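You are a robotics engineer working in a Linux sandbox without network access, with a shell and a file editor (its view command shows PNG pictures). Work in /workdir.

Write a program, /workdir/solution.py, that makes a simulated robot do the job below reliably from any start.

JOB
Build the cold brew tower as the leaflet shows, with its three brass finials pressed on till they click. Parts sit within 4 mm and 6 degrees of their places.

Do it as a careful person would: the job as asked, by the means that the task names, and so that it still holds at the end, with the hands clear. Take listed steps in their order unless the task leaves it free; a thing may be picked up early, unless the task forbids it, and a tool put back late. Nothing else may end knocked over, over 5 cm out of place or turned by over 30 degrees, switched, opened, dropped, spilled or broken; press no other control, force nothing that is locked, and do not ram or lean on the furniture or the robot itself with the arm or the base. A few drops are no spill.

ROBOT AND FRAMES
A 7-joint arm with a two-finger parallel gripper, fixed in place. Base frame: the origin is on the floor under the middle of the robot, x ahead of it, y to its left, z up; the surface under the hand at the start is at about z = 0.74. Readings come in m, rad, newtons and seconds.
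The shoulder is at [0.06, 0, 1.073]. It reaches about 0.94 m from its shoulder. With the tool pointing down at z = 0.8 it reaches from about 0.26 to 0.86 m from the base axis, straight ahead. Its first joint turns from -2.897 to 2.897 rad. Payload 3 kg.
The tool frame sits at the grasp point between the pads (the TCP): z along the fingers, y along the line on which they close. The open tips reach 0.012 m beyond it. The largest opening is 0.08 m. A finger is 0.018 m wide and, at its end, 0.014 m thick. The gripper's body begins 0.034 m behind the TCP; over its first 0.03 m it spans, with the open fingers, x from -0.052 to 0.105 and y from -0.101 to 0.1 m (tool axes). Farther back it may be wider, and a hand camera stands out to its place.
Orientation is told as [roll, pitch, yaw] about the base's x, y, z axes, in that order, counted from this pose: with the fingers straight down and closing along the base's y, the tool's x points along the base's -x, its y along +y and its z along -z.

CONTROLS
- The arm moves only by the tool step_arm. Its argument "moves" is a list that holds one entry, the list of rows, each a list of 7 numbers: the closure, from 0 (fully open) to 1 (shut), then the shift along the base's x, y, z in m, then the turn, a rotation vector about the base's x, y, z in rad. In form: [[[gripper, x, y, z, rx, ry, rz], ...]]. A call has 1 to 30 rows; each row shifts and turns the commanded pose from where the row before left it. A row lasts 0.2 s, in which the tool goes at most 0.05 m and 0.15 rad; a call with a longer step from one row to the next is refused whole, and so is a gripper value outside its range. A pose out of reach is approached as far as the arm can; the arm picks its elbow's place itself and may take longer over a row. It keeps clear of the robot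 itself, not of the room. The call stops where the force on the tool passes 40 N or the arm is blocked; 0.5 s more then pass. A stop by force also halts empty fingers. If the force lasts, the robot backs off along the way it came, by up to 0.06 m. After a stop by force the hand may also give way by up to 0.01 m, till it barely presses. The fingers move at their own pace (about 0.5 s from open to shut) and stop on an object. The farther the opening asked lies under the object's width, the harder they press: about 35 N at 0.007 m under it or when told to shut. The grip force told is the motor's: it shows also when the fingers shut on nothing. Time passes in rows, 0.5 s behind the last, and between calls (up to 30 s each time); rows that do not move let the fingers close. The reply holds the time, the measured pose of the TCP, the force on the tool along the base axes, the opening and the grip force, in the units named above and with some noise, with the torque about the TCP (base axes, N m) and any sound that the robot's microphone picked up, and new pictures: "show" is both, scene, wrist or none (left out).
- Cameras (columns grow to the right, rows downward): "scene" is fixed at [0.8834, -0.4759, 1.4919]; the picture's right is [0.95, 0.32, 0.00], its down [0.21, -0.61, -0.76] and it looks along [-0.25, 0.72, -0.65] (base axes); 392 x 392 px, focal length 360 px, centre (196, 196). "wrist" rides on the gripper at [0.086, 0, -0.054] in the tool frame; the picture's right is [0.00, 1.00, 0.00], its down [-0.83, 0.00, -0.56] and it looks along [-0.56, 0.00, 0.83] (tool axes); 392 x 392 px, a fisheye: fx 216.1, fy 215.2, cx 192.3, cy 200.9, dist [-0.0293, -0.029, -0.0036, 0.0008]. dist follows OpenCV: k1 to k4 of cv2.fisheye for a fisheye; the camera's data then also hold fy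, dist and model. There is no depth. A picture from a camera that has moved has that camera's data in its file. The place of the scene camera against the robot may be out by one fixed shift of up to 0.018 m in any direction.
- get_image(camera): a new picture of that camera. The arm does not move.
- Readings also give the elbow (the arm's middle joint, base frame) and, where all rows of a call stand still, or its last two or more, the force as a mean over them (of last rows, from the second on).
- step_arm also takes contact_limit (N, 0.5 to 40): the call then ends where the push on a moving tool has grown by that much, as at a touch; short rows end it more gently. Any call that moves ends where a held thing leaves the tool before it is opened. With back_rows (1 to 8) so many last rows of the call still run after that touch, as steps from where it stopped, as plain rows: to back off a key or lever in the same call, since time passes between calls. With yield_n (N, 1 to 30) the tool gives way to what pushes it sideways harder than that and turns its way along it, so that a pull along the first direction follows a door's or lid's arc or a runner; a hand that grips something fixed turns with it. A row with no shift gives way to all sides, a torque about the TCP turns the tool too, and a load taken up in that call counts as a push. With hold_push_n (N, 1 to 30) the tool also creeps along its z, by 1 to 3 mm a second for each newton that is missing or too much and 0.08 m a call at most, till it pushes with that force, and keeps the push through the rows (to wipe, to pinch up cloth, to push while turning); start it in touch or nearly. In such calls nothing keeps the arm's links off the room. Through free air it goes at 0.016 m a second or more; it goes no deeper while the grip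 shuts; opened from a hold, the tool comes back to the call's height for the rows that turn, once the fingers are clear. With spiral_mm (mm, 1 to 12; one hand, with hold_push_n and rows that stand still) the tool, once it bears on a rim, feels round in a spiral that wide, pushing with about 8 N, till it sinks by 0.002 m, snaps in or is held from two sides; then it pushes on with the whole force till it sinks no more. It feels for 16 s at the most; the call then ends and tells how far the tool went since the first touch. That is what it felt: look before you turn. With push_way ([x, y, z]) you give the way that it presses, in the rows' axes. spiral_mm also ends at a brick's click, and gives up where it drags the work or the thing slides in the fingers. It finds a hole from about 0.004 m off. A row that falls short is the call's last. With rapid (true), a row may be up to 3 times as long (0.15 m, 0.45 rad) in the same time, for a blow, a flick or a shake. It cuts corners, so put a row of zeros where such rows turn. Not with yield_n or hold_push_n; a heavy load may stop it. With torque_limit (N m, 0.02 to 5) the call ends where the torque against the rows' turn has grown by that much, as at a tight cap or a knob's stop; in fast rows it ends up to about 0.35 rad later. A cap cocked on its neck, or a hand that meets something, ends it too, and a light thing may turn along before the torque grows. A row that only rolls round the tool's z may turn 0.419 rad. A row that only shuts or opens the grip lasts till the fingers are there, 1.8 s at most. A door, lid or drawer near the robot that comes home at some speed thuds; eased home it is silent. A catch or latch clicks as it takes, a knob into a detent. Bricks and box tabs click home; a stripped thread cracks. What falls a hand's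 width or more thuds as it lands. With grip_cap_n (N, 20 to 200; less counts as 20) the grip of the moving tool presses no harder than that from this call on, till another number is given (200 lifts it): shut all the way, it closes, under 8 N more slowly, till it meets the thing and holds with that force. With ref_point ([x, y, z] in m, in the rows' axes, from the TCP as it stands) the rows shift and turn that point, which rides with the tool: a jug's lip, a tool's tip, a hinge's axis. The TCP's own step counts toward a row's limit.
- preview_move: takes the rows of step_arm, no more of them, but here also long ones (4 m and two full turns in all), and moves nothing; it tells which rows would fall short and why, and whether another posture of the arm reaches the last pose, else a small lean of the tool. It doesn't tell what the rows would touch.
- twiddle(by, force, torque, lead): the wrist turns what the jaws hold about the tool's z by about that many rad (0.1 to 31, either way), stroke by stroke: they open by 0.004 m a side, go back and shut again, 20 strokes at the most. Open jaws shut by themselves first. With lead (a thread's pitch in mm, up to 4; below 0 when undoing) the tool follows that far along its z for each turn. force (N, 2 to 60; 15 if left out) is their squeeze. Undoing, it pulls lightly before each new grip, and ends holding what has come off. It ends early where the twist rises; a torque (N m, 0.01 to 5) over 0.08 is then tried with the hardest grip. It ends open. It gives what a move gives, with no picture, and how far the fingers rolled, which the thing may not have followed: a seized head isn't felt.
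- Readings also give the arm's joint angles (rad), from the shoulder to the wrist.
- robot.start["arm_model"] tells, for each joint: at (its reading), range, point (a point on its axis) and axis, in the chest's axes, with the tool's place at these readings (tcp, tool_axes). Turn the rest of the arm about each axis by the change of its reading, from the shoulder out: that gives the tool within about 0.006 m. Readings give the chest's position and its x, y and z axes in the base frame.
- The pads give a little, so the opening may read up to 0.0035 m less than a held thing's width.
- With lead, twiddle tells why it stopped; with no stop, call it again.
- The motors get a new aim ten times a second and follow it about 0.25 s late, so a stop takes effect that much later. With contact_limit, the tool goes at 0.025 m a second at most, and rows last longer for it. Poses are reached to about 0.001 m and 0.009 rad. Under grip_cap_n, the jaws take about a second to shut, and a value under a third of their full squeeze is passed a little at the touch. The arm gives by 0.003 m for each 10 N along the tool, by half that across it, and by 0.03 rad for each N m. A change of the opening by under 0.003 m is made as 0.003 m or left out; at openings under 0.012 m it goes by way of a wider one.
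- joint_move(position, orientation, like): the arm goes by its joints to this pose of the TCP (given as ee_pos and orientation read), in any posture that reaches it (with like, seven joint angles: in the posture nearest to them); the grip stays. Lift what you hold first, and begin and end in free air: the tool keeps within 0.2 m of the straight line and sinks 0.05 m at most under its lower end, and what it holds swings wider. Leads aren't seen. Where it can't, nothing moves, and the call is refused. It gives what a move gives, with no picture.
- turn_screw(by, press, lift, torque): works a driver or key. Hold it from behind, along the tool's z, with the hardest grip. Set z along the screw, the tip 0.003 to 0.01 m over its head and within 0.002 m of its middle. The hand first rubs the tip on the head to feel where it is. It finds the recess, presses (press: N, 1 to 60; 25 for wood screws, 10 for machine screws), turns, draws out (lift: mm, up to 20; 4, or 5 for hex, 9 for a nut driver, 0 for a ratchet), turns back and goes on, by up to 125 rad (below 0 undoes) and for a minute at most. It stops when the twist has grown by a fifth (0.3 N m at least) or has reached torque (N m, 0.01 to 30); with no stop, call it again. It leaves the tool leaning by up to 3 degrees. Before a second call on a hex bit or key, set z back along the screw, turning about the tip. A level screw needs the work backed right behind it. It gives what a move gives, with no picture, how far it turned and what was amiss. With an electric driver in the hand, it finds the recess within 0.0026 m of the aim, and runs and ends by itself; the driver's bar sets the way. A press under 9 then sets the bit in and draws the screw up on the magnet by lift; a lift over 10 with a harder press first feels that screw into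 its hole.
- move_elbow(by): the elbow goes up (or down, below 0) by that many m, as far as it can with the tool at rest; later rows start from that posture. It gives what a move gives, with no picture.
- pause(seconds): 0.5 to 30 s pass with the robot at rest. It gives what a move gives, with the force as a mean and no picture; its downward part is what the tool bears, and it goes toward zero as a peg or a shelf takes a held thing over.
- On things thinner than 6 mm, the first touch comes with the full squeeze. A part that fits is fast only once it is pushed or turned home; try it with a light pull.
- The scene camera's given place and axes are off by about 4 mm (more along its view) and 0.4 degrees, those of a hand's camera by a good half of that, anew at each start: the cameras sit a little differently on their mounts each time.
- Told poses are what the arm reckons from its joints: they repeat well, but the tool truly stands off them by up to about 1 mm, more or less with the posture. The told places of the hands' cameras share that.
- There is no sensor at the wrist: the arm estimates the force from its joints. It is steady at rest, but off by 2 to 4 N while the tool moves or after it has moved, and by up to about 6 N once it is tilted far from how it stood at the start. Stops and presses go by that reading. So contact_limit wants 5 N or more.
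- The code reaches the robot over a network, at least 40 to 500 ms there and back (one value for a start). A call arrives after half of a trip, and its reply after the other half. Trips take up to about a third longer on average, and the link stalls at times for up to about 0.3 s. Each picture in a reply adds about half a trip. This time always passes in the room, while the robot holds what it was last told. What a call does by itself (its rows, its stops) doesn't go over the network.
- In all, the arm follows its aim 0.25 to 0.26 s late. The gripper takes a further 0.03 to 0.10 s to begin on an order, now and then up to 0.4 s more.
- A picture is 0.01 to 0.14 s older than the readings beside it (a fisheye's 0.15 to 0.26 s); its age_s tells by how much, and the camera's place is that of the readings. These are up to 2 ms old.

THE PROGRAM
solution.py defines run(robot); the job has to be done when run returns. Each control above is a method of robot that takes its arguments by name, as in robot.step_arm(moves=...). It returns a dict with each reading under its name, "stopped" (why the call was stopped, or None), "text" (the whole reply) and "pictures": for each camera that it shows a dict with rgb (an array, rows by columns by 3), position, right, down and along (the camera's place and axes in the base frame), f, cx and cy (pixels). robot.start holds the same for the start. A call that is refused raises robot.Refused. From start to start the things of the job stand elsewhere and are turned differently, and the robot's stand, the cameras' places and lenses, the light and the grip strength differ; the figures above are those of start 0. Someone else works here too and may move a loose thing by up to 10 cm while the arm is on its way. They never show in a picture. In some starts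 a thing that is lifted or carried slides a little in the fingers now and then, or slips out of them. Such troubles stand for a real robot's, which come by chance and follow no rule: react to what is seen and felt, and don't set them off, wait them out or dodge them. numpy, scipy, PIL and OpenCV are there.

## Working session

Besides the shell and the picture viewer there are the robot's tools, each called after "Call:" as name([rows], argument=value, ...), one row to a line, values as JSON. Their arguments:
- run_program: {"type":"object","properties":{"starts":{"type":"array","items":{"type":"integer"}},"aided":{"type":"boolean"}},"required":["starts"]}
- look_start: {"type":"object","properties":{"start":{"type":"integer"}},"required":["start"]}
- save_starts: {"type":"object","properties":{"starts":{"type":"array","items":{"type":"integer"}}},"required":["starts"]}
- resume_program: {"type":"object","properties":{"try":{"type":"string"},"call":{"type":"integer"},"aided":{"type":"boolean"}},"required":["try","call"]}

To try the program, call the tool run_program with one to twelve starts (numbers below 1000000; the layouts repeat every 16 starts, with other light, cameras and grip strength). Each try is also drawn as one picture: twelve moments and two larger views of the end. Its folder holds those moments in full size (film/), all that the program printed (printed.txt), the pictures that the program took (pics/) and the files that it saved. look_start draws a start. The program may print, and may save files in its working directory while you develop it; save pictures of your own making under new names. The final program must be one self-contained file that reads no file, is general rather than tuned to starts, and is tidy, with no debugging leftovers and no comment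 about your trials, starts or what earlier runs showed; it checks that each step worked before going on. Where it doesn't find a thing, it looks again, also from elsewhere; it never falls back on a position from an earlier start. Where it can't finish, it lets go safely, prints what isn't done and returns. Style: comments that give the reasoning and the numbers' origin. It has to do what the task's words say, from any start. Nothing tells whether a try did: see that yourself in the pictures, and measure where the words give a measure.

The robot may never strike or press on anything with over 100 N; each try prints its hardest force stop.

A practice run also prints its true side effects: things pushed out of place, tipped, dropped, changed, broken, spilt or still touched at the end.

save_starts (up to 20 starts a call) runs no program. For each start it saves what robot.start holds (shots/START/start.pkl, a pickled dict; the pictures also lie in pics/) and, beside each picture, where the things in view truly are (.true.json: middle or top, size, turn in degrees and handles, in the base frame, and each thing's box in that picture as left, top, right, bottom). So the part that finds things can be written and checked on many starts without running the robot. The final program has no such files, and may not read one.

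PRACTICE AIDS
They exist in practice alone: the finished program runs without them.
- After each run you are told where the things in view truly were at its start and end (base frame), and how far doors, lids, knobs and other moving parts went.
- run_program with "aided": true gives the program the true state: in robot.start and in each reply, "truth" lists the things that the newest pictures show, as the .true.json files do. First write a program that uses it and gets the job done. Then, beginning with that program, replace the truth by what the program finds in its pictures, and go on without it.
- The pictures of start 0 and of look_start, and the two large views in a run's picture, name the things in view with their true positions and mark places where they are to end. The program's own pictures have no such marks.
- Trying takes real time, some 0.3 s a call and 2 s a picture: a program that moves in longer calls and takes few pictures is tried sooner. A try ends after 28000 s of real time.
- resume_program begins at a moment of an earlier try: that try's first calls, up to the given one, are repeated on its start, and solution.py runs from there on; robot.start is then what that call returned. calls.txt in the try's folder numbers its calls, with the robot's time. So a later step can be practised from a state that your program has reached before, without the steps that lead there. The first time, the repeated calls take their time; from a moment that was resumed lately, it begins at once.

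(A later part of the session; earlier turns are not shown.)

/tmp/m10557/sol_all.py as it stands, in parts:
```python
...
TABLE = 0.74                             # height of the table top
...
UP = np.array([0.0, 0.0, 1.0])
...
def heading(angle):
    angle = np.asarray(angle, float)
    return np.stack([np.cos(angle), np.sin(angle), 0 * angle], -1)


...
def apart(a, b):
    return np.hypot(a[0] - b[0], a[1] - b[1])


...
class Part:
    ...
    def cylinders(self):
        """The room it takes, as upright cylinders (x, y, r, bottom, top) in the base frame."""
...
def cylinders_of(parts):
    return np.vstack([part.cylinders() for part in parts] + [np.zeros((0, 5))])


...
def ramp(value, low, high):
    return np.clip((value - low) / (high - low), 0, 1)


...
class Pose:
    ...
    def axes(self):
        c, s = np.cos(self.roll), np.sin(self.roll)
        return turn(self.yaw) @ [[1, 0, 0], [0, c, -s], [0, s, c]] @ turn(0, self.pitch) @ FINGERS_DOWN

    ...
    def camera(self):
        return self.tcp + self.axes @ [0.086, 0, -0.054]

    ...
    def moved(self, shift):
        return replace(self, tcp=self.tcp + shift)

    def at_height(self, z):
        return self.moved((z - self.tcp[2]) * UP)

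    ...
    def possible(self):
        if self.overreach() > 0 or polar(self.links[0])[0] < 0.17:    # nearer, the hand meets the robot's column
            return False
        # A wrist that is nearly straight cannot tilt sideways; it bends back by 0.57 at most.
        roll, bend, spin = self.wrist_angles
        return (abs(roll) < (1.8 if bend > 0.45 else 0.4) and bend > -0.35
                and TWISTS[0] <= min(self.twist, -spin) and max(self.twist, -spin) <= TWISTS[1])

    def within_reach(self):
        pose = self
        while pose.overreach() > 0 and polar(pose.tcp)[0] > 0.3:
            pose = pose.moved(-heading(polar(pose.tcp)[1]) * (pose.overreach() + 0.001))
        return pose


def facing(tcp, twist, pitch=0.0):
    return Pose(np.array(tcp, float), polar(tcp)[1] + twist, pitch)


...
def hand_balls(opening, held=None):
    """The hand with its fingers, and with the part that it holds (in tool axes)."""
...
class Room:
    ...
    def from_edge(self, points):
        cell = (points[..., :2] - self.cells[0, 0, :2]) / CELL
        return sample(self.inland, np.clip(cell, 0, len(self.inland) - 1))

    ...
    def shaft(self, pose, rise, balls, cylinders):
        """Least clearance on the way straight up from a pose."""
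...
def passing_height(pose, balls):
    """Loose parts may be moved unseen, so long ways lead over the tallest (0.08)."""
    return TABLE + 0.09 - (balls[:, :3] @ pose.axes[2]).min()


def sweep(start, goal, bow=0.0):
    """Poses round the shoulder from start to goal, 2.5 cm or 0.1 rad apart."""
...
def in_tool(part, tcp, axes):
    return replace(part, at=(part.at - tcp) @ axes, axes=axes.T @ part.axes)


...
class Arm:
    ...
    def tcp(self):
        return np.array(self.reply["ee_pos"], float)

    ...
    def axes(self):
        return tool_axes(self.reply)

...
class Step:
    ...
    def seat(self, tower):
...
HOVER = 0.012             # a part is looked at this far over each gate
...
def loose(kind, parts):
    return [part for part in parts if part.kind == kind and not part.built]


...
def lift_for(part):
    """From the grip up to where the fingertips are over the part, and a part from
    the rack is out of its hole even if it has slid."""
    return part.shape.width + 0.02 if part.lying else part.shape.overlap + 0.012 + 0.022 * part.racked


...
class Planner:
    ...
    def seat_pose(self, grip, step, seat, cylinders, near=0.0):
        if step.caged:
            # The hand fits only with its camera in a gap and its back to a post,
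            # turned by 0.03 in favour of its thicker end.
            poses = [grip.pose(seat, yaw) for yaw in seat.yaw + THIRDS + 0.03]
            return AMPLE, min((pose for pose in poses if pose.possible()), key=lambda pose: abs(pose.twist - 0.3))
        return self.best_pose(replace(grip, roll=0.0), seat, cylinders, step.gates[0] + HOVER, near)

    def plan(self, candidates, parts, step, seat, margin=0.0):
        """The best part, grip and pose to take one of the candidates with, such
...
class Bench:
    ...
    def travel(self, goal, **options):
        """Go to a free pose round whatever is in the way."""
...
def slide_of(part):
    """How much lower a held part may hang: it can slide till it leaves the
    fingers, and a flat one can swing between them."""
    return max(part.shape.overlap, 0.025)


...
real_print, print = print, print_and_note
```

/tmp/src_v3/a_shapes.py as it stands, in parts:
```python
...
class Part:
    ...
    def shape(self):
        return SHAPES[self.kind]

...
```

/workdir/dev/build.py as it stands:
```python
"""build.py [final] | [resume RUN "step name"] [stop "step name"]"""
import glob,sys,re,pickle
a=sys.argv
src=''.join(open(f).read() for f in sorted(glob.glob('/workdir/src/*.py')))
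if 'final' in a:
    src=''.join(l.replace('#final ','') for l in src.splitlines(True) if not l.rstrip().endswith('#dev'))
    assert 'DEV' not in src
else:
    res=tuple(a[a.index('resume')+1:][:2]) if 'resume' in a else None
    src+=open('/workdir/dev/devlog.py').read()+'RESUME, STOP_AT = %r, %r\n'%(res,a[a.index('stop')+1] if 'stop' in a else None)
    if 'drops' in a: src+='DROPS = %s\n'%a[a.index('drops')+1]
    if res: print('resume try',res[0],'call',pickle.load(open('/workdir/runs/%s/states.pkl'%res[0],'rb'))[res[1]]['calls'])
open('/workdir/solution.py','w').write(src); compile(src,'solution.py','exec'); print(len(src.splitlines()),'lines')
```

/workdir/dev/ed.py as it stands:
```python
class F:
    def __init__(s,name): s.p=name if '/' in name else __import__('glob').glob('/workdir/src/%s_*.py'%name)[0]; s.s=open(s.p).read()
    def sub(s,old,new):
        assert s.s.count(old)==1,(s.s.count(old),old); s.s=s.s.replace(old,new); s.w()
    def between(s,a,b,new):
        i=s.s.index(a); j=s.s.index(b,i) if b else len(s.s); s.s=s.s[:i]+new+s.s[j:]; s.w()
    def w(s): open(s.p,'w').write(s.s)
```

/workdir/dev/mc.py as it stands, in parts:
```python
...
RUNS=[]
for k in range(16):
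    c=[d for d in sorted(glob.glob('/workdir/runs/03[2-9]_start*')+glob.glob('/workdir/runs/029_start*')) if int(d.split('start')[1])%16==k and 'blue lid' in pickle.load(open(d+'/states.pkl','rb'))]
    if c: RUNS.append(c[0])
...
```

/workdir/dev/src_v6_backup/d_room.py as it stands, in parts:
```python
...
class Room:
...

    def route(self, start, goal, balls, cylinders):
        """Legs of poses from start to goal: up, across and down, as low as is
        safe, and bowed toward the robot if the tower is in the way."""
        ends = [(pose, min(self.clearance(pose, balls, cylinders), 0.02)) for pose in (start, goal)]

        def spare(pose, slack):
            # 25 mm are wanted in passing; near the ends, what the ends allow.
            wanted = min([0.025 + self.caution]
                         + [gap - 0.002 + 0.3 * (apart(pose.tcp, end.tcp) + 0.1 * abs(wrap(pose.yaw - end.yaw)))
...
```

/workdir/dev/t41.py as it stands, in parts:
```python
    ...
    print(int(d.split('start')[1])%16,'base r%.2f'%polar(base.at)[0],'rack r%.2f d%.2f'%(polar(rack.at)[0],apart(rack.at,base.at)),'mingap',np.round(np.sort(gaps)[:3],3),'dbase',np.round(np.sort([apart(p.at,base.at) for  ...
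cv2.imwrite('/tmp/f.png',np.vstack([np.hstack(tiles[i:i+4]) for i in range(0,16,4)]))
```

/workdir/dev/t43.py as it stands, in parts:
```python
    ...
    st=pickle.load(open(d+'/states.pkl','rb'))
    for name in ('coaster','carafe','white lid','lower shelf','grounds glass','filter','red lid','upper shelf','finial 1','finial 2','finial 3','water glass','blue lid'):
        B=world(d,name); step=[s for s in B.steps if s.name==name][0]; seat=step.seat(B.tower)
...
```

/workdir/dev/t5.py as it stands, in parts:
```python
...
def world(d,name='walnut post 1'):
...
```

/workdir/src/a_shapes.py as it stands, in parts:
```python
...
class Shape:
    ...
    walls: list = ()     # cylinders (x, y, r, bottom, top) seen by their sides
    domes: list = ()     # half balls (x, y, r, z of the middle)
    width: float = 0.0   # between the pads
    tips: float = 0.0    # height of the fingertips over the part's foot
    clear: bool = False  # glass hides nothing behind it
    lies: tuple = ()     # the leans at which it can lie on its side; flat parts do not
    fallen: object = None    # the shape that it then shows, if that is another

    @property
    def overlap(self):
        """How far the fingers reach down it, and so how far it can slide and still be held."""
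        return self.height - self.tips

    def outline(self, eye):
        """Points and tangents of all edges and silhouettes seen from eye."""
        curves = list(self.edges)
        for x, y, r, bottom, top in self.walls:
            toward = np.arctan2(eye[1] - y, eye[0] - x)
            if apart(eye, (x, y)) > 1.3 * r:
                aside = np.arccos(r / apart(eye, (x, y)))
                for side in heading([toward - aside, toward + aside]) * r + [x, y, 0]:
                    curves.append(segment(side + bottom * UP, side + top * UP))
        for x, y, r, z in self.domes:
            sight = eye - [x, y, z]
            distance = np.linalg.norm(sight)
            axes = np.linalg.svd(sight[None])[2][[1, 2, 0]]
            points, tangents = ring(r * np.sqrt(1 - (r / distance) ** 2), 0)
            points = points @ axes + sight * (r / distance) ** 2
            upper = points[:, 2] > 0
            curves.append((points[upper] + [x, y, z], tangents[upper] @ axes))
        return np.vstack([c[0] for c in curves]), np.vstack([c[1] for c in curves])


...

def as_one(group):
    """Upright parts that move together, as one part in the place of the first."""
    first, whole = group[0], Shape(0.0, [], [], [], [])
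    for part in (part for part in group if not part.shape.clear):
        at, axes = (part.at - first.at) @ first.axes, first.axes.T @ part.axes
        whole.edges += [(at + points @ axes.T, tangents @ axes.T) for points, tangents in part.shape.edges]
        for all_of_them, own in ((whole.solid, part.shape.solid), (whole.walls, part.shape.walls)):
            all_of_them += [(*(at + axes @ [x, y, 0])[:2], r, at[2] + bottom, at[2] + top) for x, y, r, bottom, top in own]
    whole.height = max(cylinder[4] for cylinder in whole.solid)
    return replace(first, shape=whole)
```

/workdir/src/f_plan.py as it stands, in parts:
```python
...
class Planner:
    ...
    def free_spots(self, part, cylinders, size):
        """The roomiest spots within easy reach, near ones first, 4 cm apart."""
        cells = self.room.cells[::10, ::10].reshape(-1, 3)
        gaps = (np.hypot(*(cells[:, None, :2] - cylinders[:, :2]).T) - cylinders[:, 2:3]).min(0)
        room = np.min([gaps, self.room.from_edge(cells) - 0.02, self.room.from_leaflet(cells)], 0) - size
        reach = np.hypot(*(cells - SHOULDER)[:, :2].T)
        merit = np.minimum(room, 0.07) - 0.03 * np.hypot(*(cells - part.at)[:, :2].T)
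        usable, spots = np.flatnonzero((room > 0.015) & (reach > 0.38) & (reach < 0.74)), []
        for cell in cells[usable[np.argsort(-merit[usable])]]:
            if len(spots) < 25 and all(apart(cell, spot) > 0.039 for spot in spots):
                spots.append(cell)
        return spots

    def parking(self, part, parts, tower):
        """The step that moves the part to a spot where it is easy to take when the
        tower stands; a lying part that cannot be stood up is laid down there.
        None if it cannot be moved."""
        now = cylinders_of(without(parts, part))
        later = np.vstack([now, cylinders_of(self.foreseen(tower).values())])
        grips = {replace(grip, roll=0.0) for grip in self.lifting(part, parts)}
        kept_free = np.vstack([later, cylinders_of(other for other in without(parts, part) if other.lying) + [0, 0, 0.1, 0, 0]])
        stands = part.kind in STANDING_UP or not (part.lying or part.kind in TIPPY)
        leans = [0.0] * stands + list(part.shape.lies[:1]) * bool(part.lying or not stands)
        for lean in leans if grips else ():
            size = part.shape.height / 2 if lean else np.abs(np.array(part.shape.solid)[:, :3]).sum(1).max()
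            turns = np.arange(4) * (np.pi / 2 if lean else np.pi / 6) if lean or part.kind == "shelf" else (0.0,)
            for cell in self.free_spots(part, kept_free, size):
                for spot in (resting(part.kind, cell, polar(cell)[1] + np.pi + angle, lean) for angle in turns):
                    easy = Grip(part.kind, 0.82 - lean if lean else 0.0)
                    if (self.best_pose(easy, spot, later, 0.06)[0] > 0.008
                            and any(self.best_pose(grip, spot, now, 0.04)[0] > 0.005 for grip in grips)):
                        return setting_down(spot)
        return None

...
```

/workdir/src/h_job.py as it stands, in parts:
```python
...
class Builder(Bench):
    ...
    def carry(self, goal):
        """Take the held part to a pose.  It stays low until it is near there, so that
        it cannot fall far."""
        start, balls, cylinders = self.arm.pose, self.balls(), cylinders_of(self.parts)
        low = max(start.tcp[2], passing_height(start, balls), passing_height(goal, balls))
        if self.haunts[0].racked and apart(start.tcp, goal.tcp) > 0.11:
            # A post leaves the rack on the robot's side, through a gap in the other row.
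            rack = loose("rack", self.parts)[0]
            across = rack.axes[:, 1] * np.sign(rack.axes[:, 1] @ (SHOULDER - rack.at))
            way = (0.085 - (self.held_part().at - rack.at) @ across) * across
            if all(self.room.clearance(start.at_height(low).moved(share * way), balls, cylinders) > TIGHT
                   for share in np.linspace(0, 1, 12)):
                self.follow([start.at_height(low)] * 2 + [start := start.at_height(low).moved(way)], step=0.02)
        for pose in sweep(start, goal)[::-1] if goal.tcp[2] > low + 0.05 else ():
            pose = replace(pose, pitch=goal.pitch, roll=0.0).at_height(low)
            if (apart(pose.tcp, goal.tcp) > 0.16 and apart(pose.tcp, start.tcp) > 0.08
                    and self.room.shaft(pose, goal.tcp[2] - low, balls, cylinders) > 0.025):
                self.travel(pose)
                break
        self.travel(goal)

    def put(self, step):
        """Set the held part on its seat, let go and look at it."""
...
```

```bash
cd /workdir/dev && python3 - <<'EOF'
from ed import F
a=F('a')
a.sub('''    def outline(self, eye):
        """Points and tangents of all''','''    @property
    def radius(self):
        return max(np.hypot(x, y) + r for x, y, r, _, _ in self.solid)

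    def outline(self, eye):
        """Points and tangents of all''')
f=F('f')
f.sub("part.shape.height / 2 if lean else np.abs(np.array(part.shape.solid)[:, :3]).sum(1).max()","part.shape.height / 2 if lean else part.shape.radius")
d=F('d')
d.sub('''    def route(self, start, goal, balls, cylinders):''','''    def risk(self, start, goal, held, cylinders):
        """What a fall of the held part between two poses may cost: more from high
        up, and most over other things or the table's edge."""
        points = np.array([pose.tcp + pose.axes @ held.middle for pose in [start] + sweep(start, goal)])
        gaps = np.minimum(distance_to(points, cylinders), self.from_edge(points) - 0.03) - held.shape.radius
        return apart(start.tcp, goal.tcp) * (ramp(gaps, 0.015, -0.005).mean() + max(start.tcp[2], goal.tcp[2]) - TABLE)

    def stopover(self, start, goal, held, balls, cylinders):
        """A pose as low as the start, near the goal, by way of which the held part
        runs less risk than on the direct way; None if there is none."""
        ring = [facing(goal.at_height(start.tcp[2]).tcp + r * way, goal.twist, goal.pitch)
                for r in (0.17, 0.22, 0.28) for way in heading(np.arange(24) * np.pi / 12)]
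        risks = [(self.risk(start, pose, held, cylinders) + self.risk(pose, goal, held, cylinders), pose)
                 for pose in ring if pose.possible() and apart(pose.tcp, start.tcp) > 0.05]
        direct = self.risk(start, goal, held, cylinders)
        return next((pose for risk, pose in sorted(risks, key=lambda option: option[0])
                     if risk < direct - 0.005 and self.shaft(pose, max(goal.tcp[2] - pose.tcp[2], 0), balls, cylinders) > 0.025), None)

    def route(self, start, goal, balls, cylinders):''')
a.sub('''def as_one(group):''','''def distance_to(points, cylinders):
    """From each point to the nearest of the cylinders, as seen from above."""
    x, y, r, _, _ = cylinders.T
    return (np.hypot(points[:, :1] - x, points[:, 1:2] - y) - r).min(1)


def as_one(group):''')
f.sub('''        gaps = (np.hypot(*(cells[:, None, :2] - cylinders[:, :2]).T) - cylinders[:, 2:3]).min(0)
        room = np.min([gaps, self''','''        room = np.min([distance_to(cells, cylinders), self''')
h=F('h')
h.between('''        for pose in sweep(start, goal)[::-1] if goal.tcp[2] > low + 0.05 else ():''','''        self.travel(goal)

    def put''','''        if pose := self.room.stopover(start.at_height(low), goal, self.held, balls, cylinders):
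            self.travel(pose)
''')
h.sub('''        """Take the held part to a pose.  It stays low until it is near there, so that
        it cannot fall far."""''','''        """Take the held part to a pose, low and over the bare table as far as may be."""''')
EOF
cat > t44.py <<'EOF'
from mc import *
tiles=[]
for d in RUNS[:16:2][:6]:
    B=world(d,'coaster'); im=np.full((440,440,3),255,np.uint8); s=450
    px=lambda p:(int(370-p[1]*s),int(450-p[0]*s))
    yy,xx=np.indices(im.shape[:2]); P=np.stack([(450-yy)/s,(370-xx)/s,np.full(yy.shape,TABLE)],-1)
    im[B.room.from_edge(P)>0]=(250,240,230)
    for x,y,r,b,t in cylinders_of(B.parts): cv2.circle(im,px((x,y)),max(int(r*s),1),(0,0,0),1)
    for i,name in enumerate(('coaster','carafe','white lid','lower shelf','grounds glass','filter','red lid','upper shelf','water glass','blue lid')):
        B=world(d,name); step=[s_ for s_ in B.steps if s_.name==name][0]; seat=step.seat(B.tower)
        p,g,pose=B.planner.plan(loose(step.kind,B.parts),B.parts,step,seat); B.parts.remove(p); held=in_tool(p,pose.tcp,pose.axes); cyl=cylinders_of(B.parts); balls=hand_balls(p.shape.width,held)
        goal=B.planner.seat_pose(g,step,seat,cyl)[1].moved((step.gates[0]+HOVER+slide_of(p))*UP).within_reach(); start=pose.moved(lift_for(p)*UP)
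        low=max(start.tcp[2],passing_height(start,balls),passing_height(goal,balls)); t=time.time()
        via=B.room.stopover(start.at_height(low),goal,held,balls,cyl); t=time.time()-t
        legs=[sum(B.room.route(a,b,balls,cyl),[]) for a,b in (((start,via),(via,goal)) if via else ((start,goal),))]
        col=tuple(int(c) for c in cv2.applyColorMap(np.uint8([[i*25]]),cv2.COLORMAP_JET)[0,0]*.8)
        pts=[px(q.tcp+q.axes@held.middle) for q in [start]+sum(legs,[])]; cv2.polylines(im,[np.array(pts)],False,col,1,cv2.LINE_AA); cv2.putText(im,str(i),pts[0],0,.4,col)
        if via: cv2.circle(im,px(via.tcp+via.axes@held.middle),3,col,-1)
        if via and max(q.tcp[2] for q in legs[0])>low+.01: print(d[-2:],name,'leg 1 rises',round(max(q.tcp[2] for q in legs[0])-low,3))
    tiles.append(im)
print(t)
cv2.imwrite('/tmp/f.png',np.vstack([np.hstack(tiles[i:i+3]) for i in (0,3)]))
EOF
OMP_NUM_THREADS=1 python3 t44.py
```

```text
48 water glass leg 1 rises 0.025
54 coaster leg 1 rises 0.025
54 lower shelf leg 1 rises 0.025
54 blue lid leg 1 rises 0.1
56 upper shelf leg 1 rises 0.025
58 blue lid leg 1 rises 0.05
0.3876163959503174
```

View /tmp/f.png

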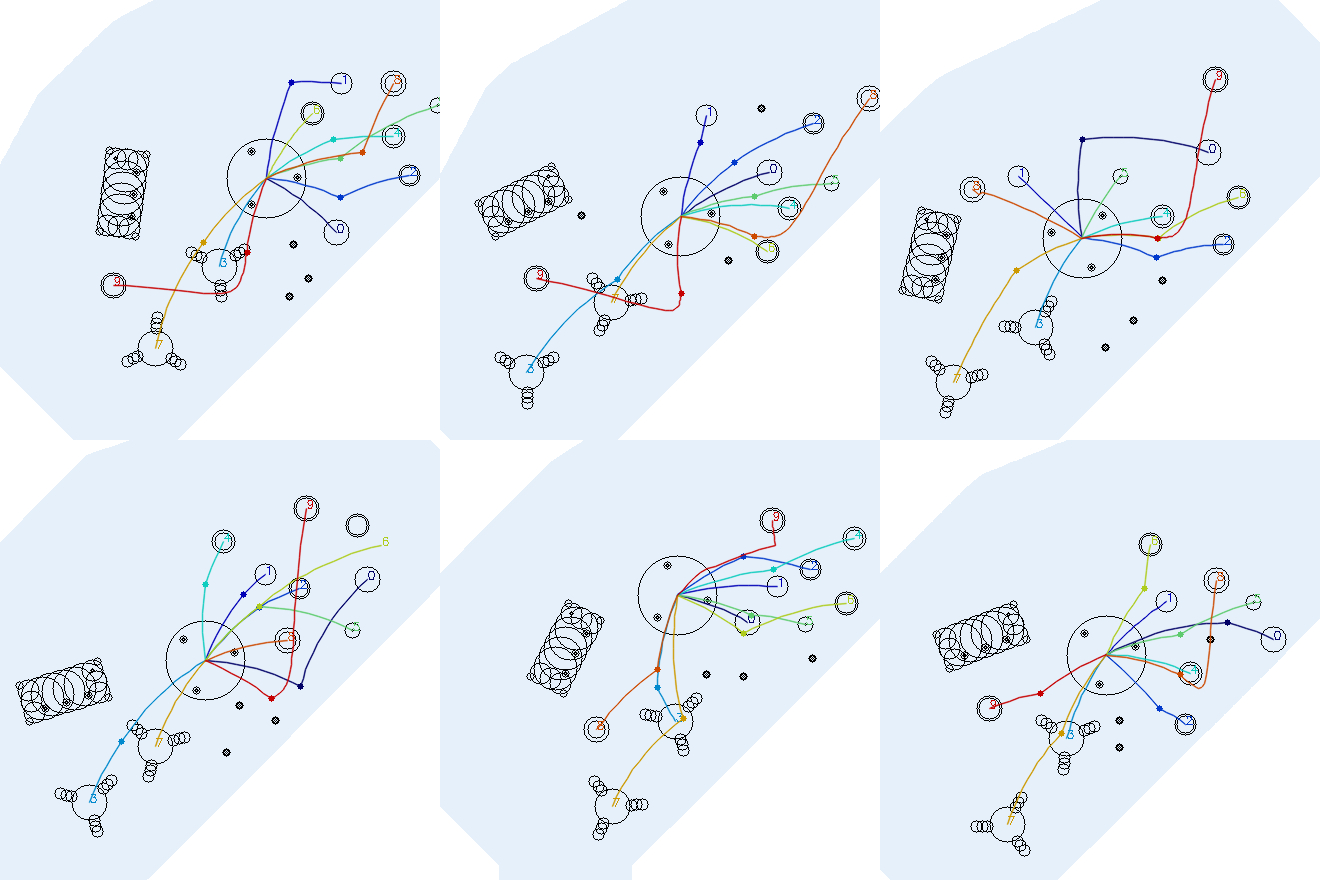

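```bash
cd /workdir/dev && python3 - <<'EOF'
from ed import F
f=F('f')
f.sub('''                # Upright grips hold best, a shelf is best held under the camera, and a
                # post that is out of the rack goes first, before it is knocked about.
                cost = (0.008 * abs(abs(grip.pitch) - seat.lean) + 0.015 * abs(grip.roll) + 0.001 * grip.arm
                        + 0.05 * grip.lower + 0.03 * part.racked)''','''                # Upright grips hold best, and a shelf is best held under the camera.  A near
                # part goes first, and so does a post out of the rack, before it is knocked about.
                cost = (0.008 * abs(abs(grip.pitch) - seat.lean) + 0.015 * abs(grip.roll) + 0.001 * grip.arm
                        + 0.05 * grip.lower + (0.03 if part.racked else 0.008 * apart(part.at, seat.at)))''')
EOF
cd .. && python3 dev/build.py
```

```text
2414 lines
```

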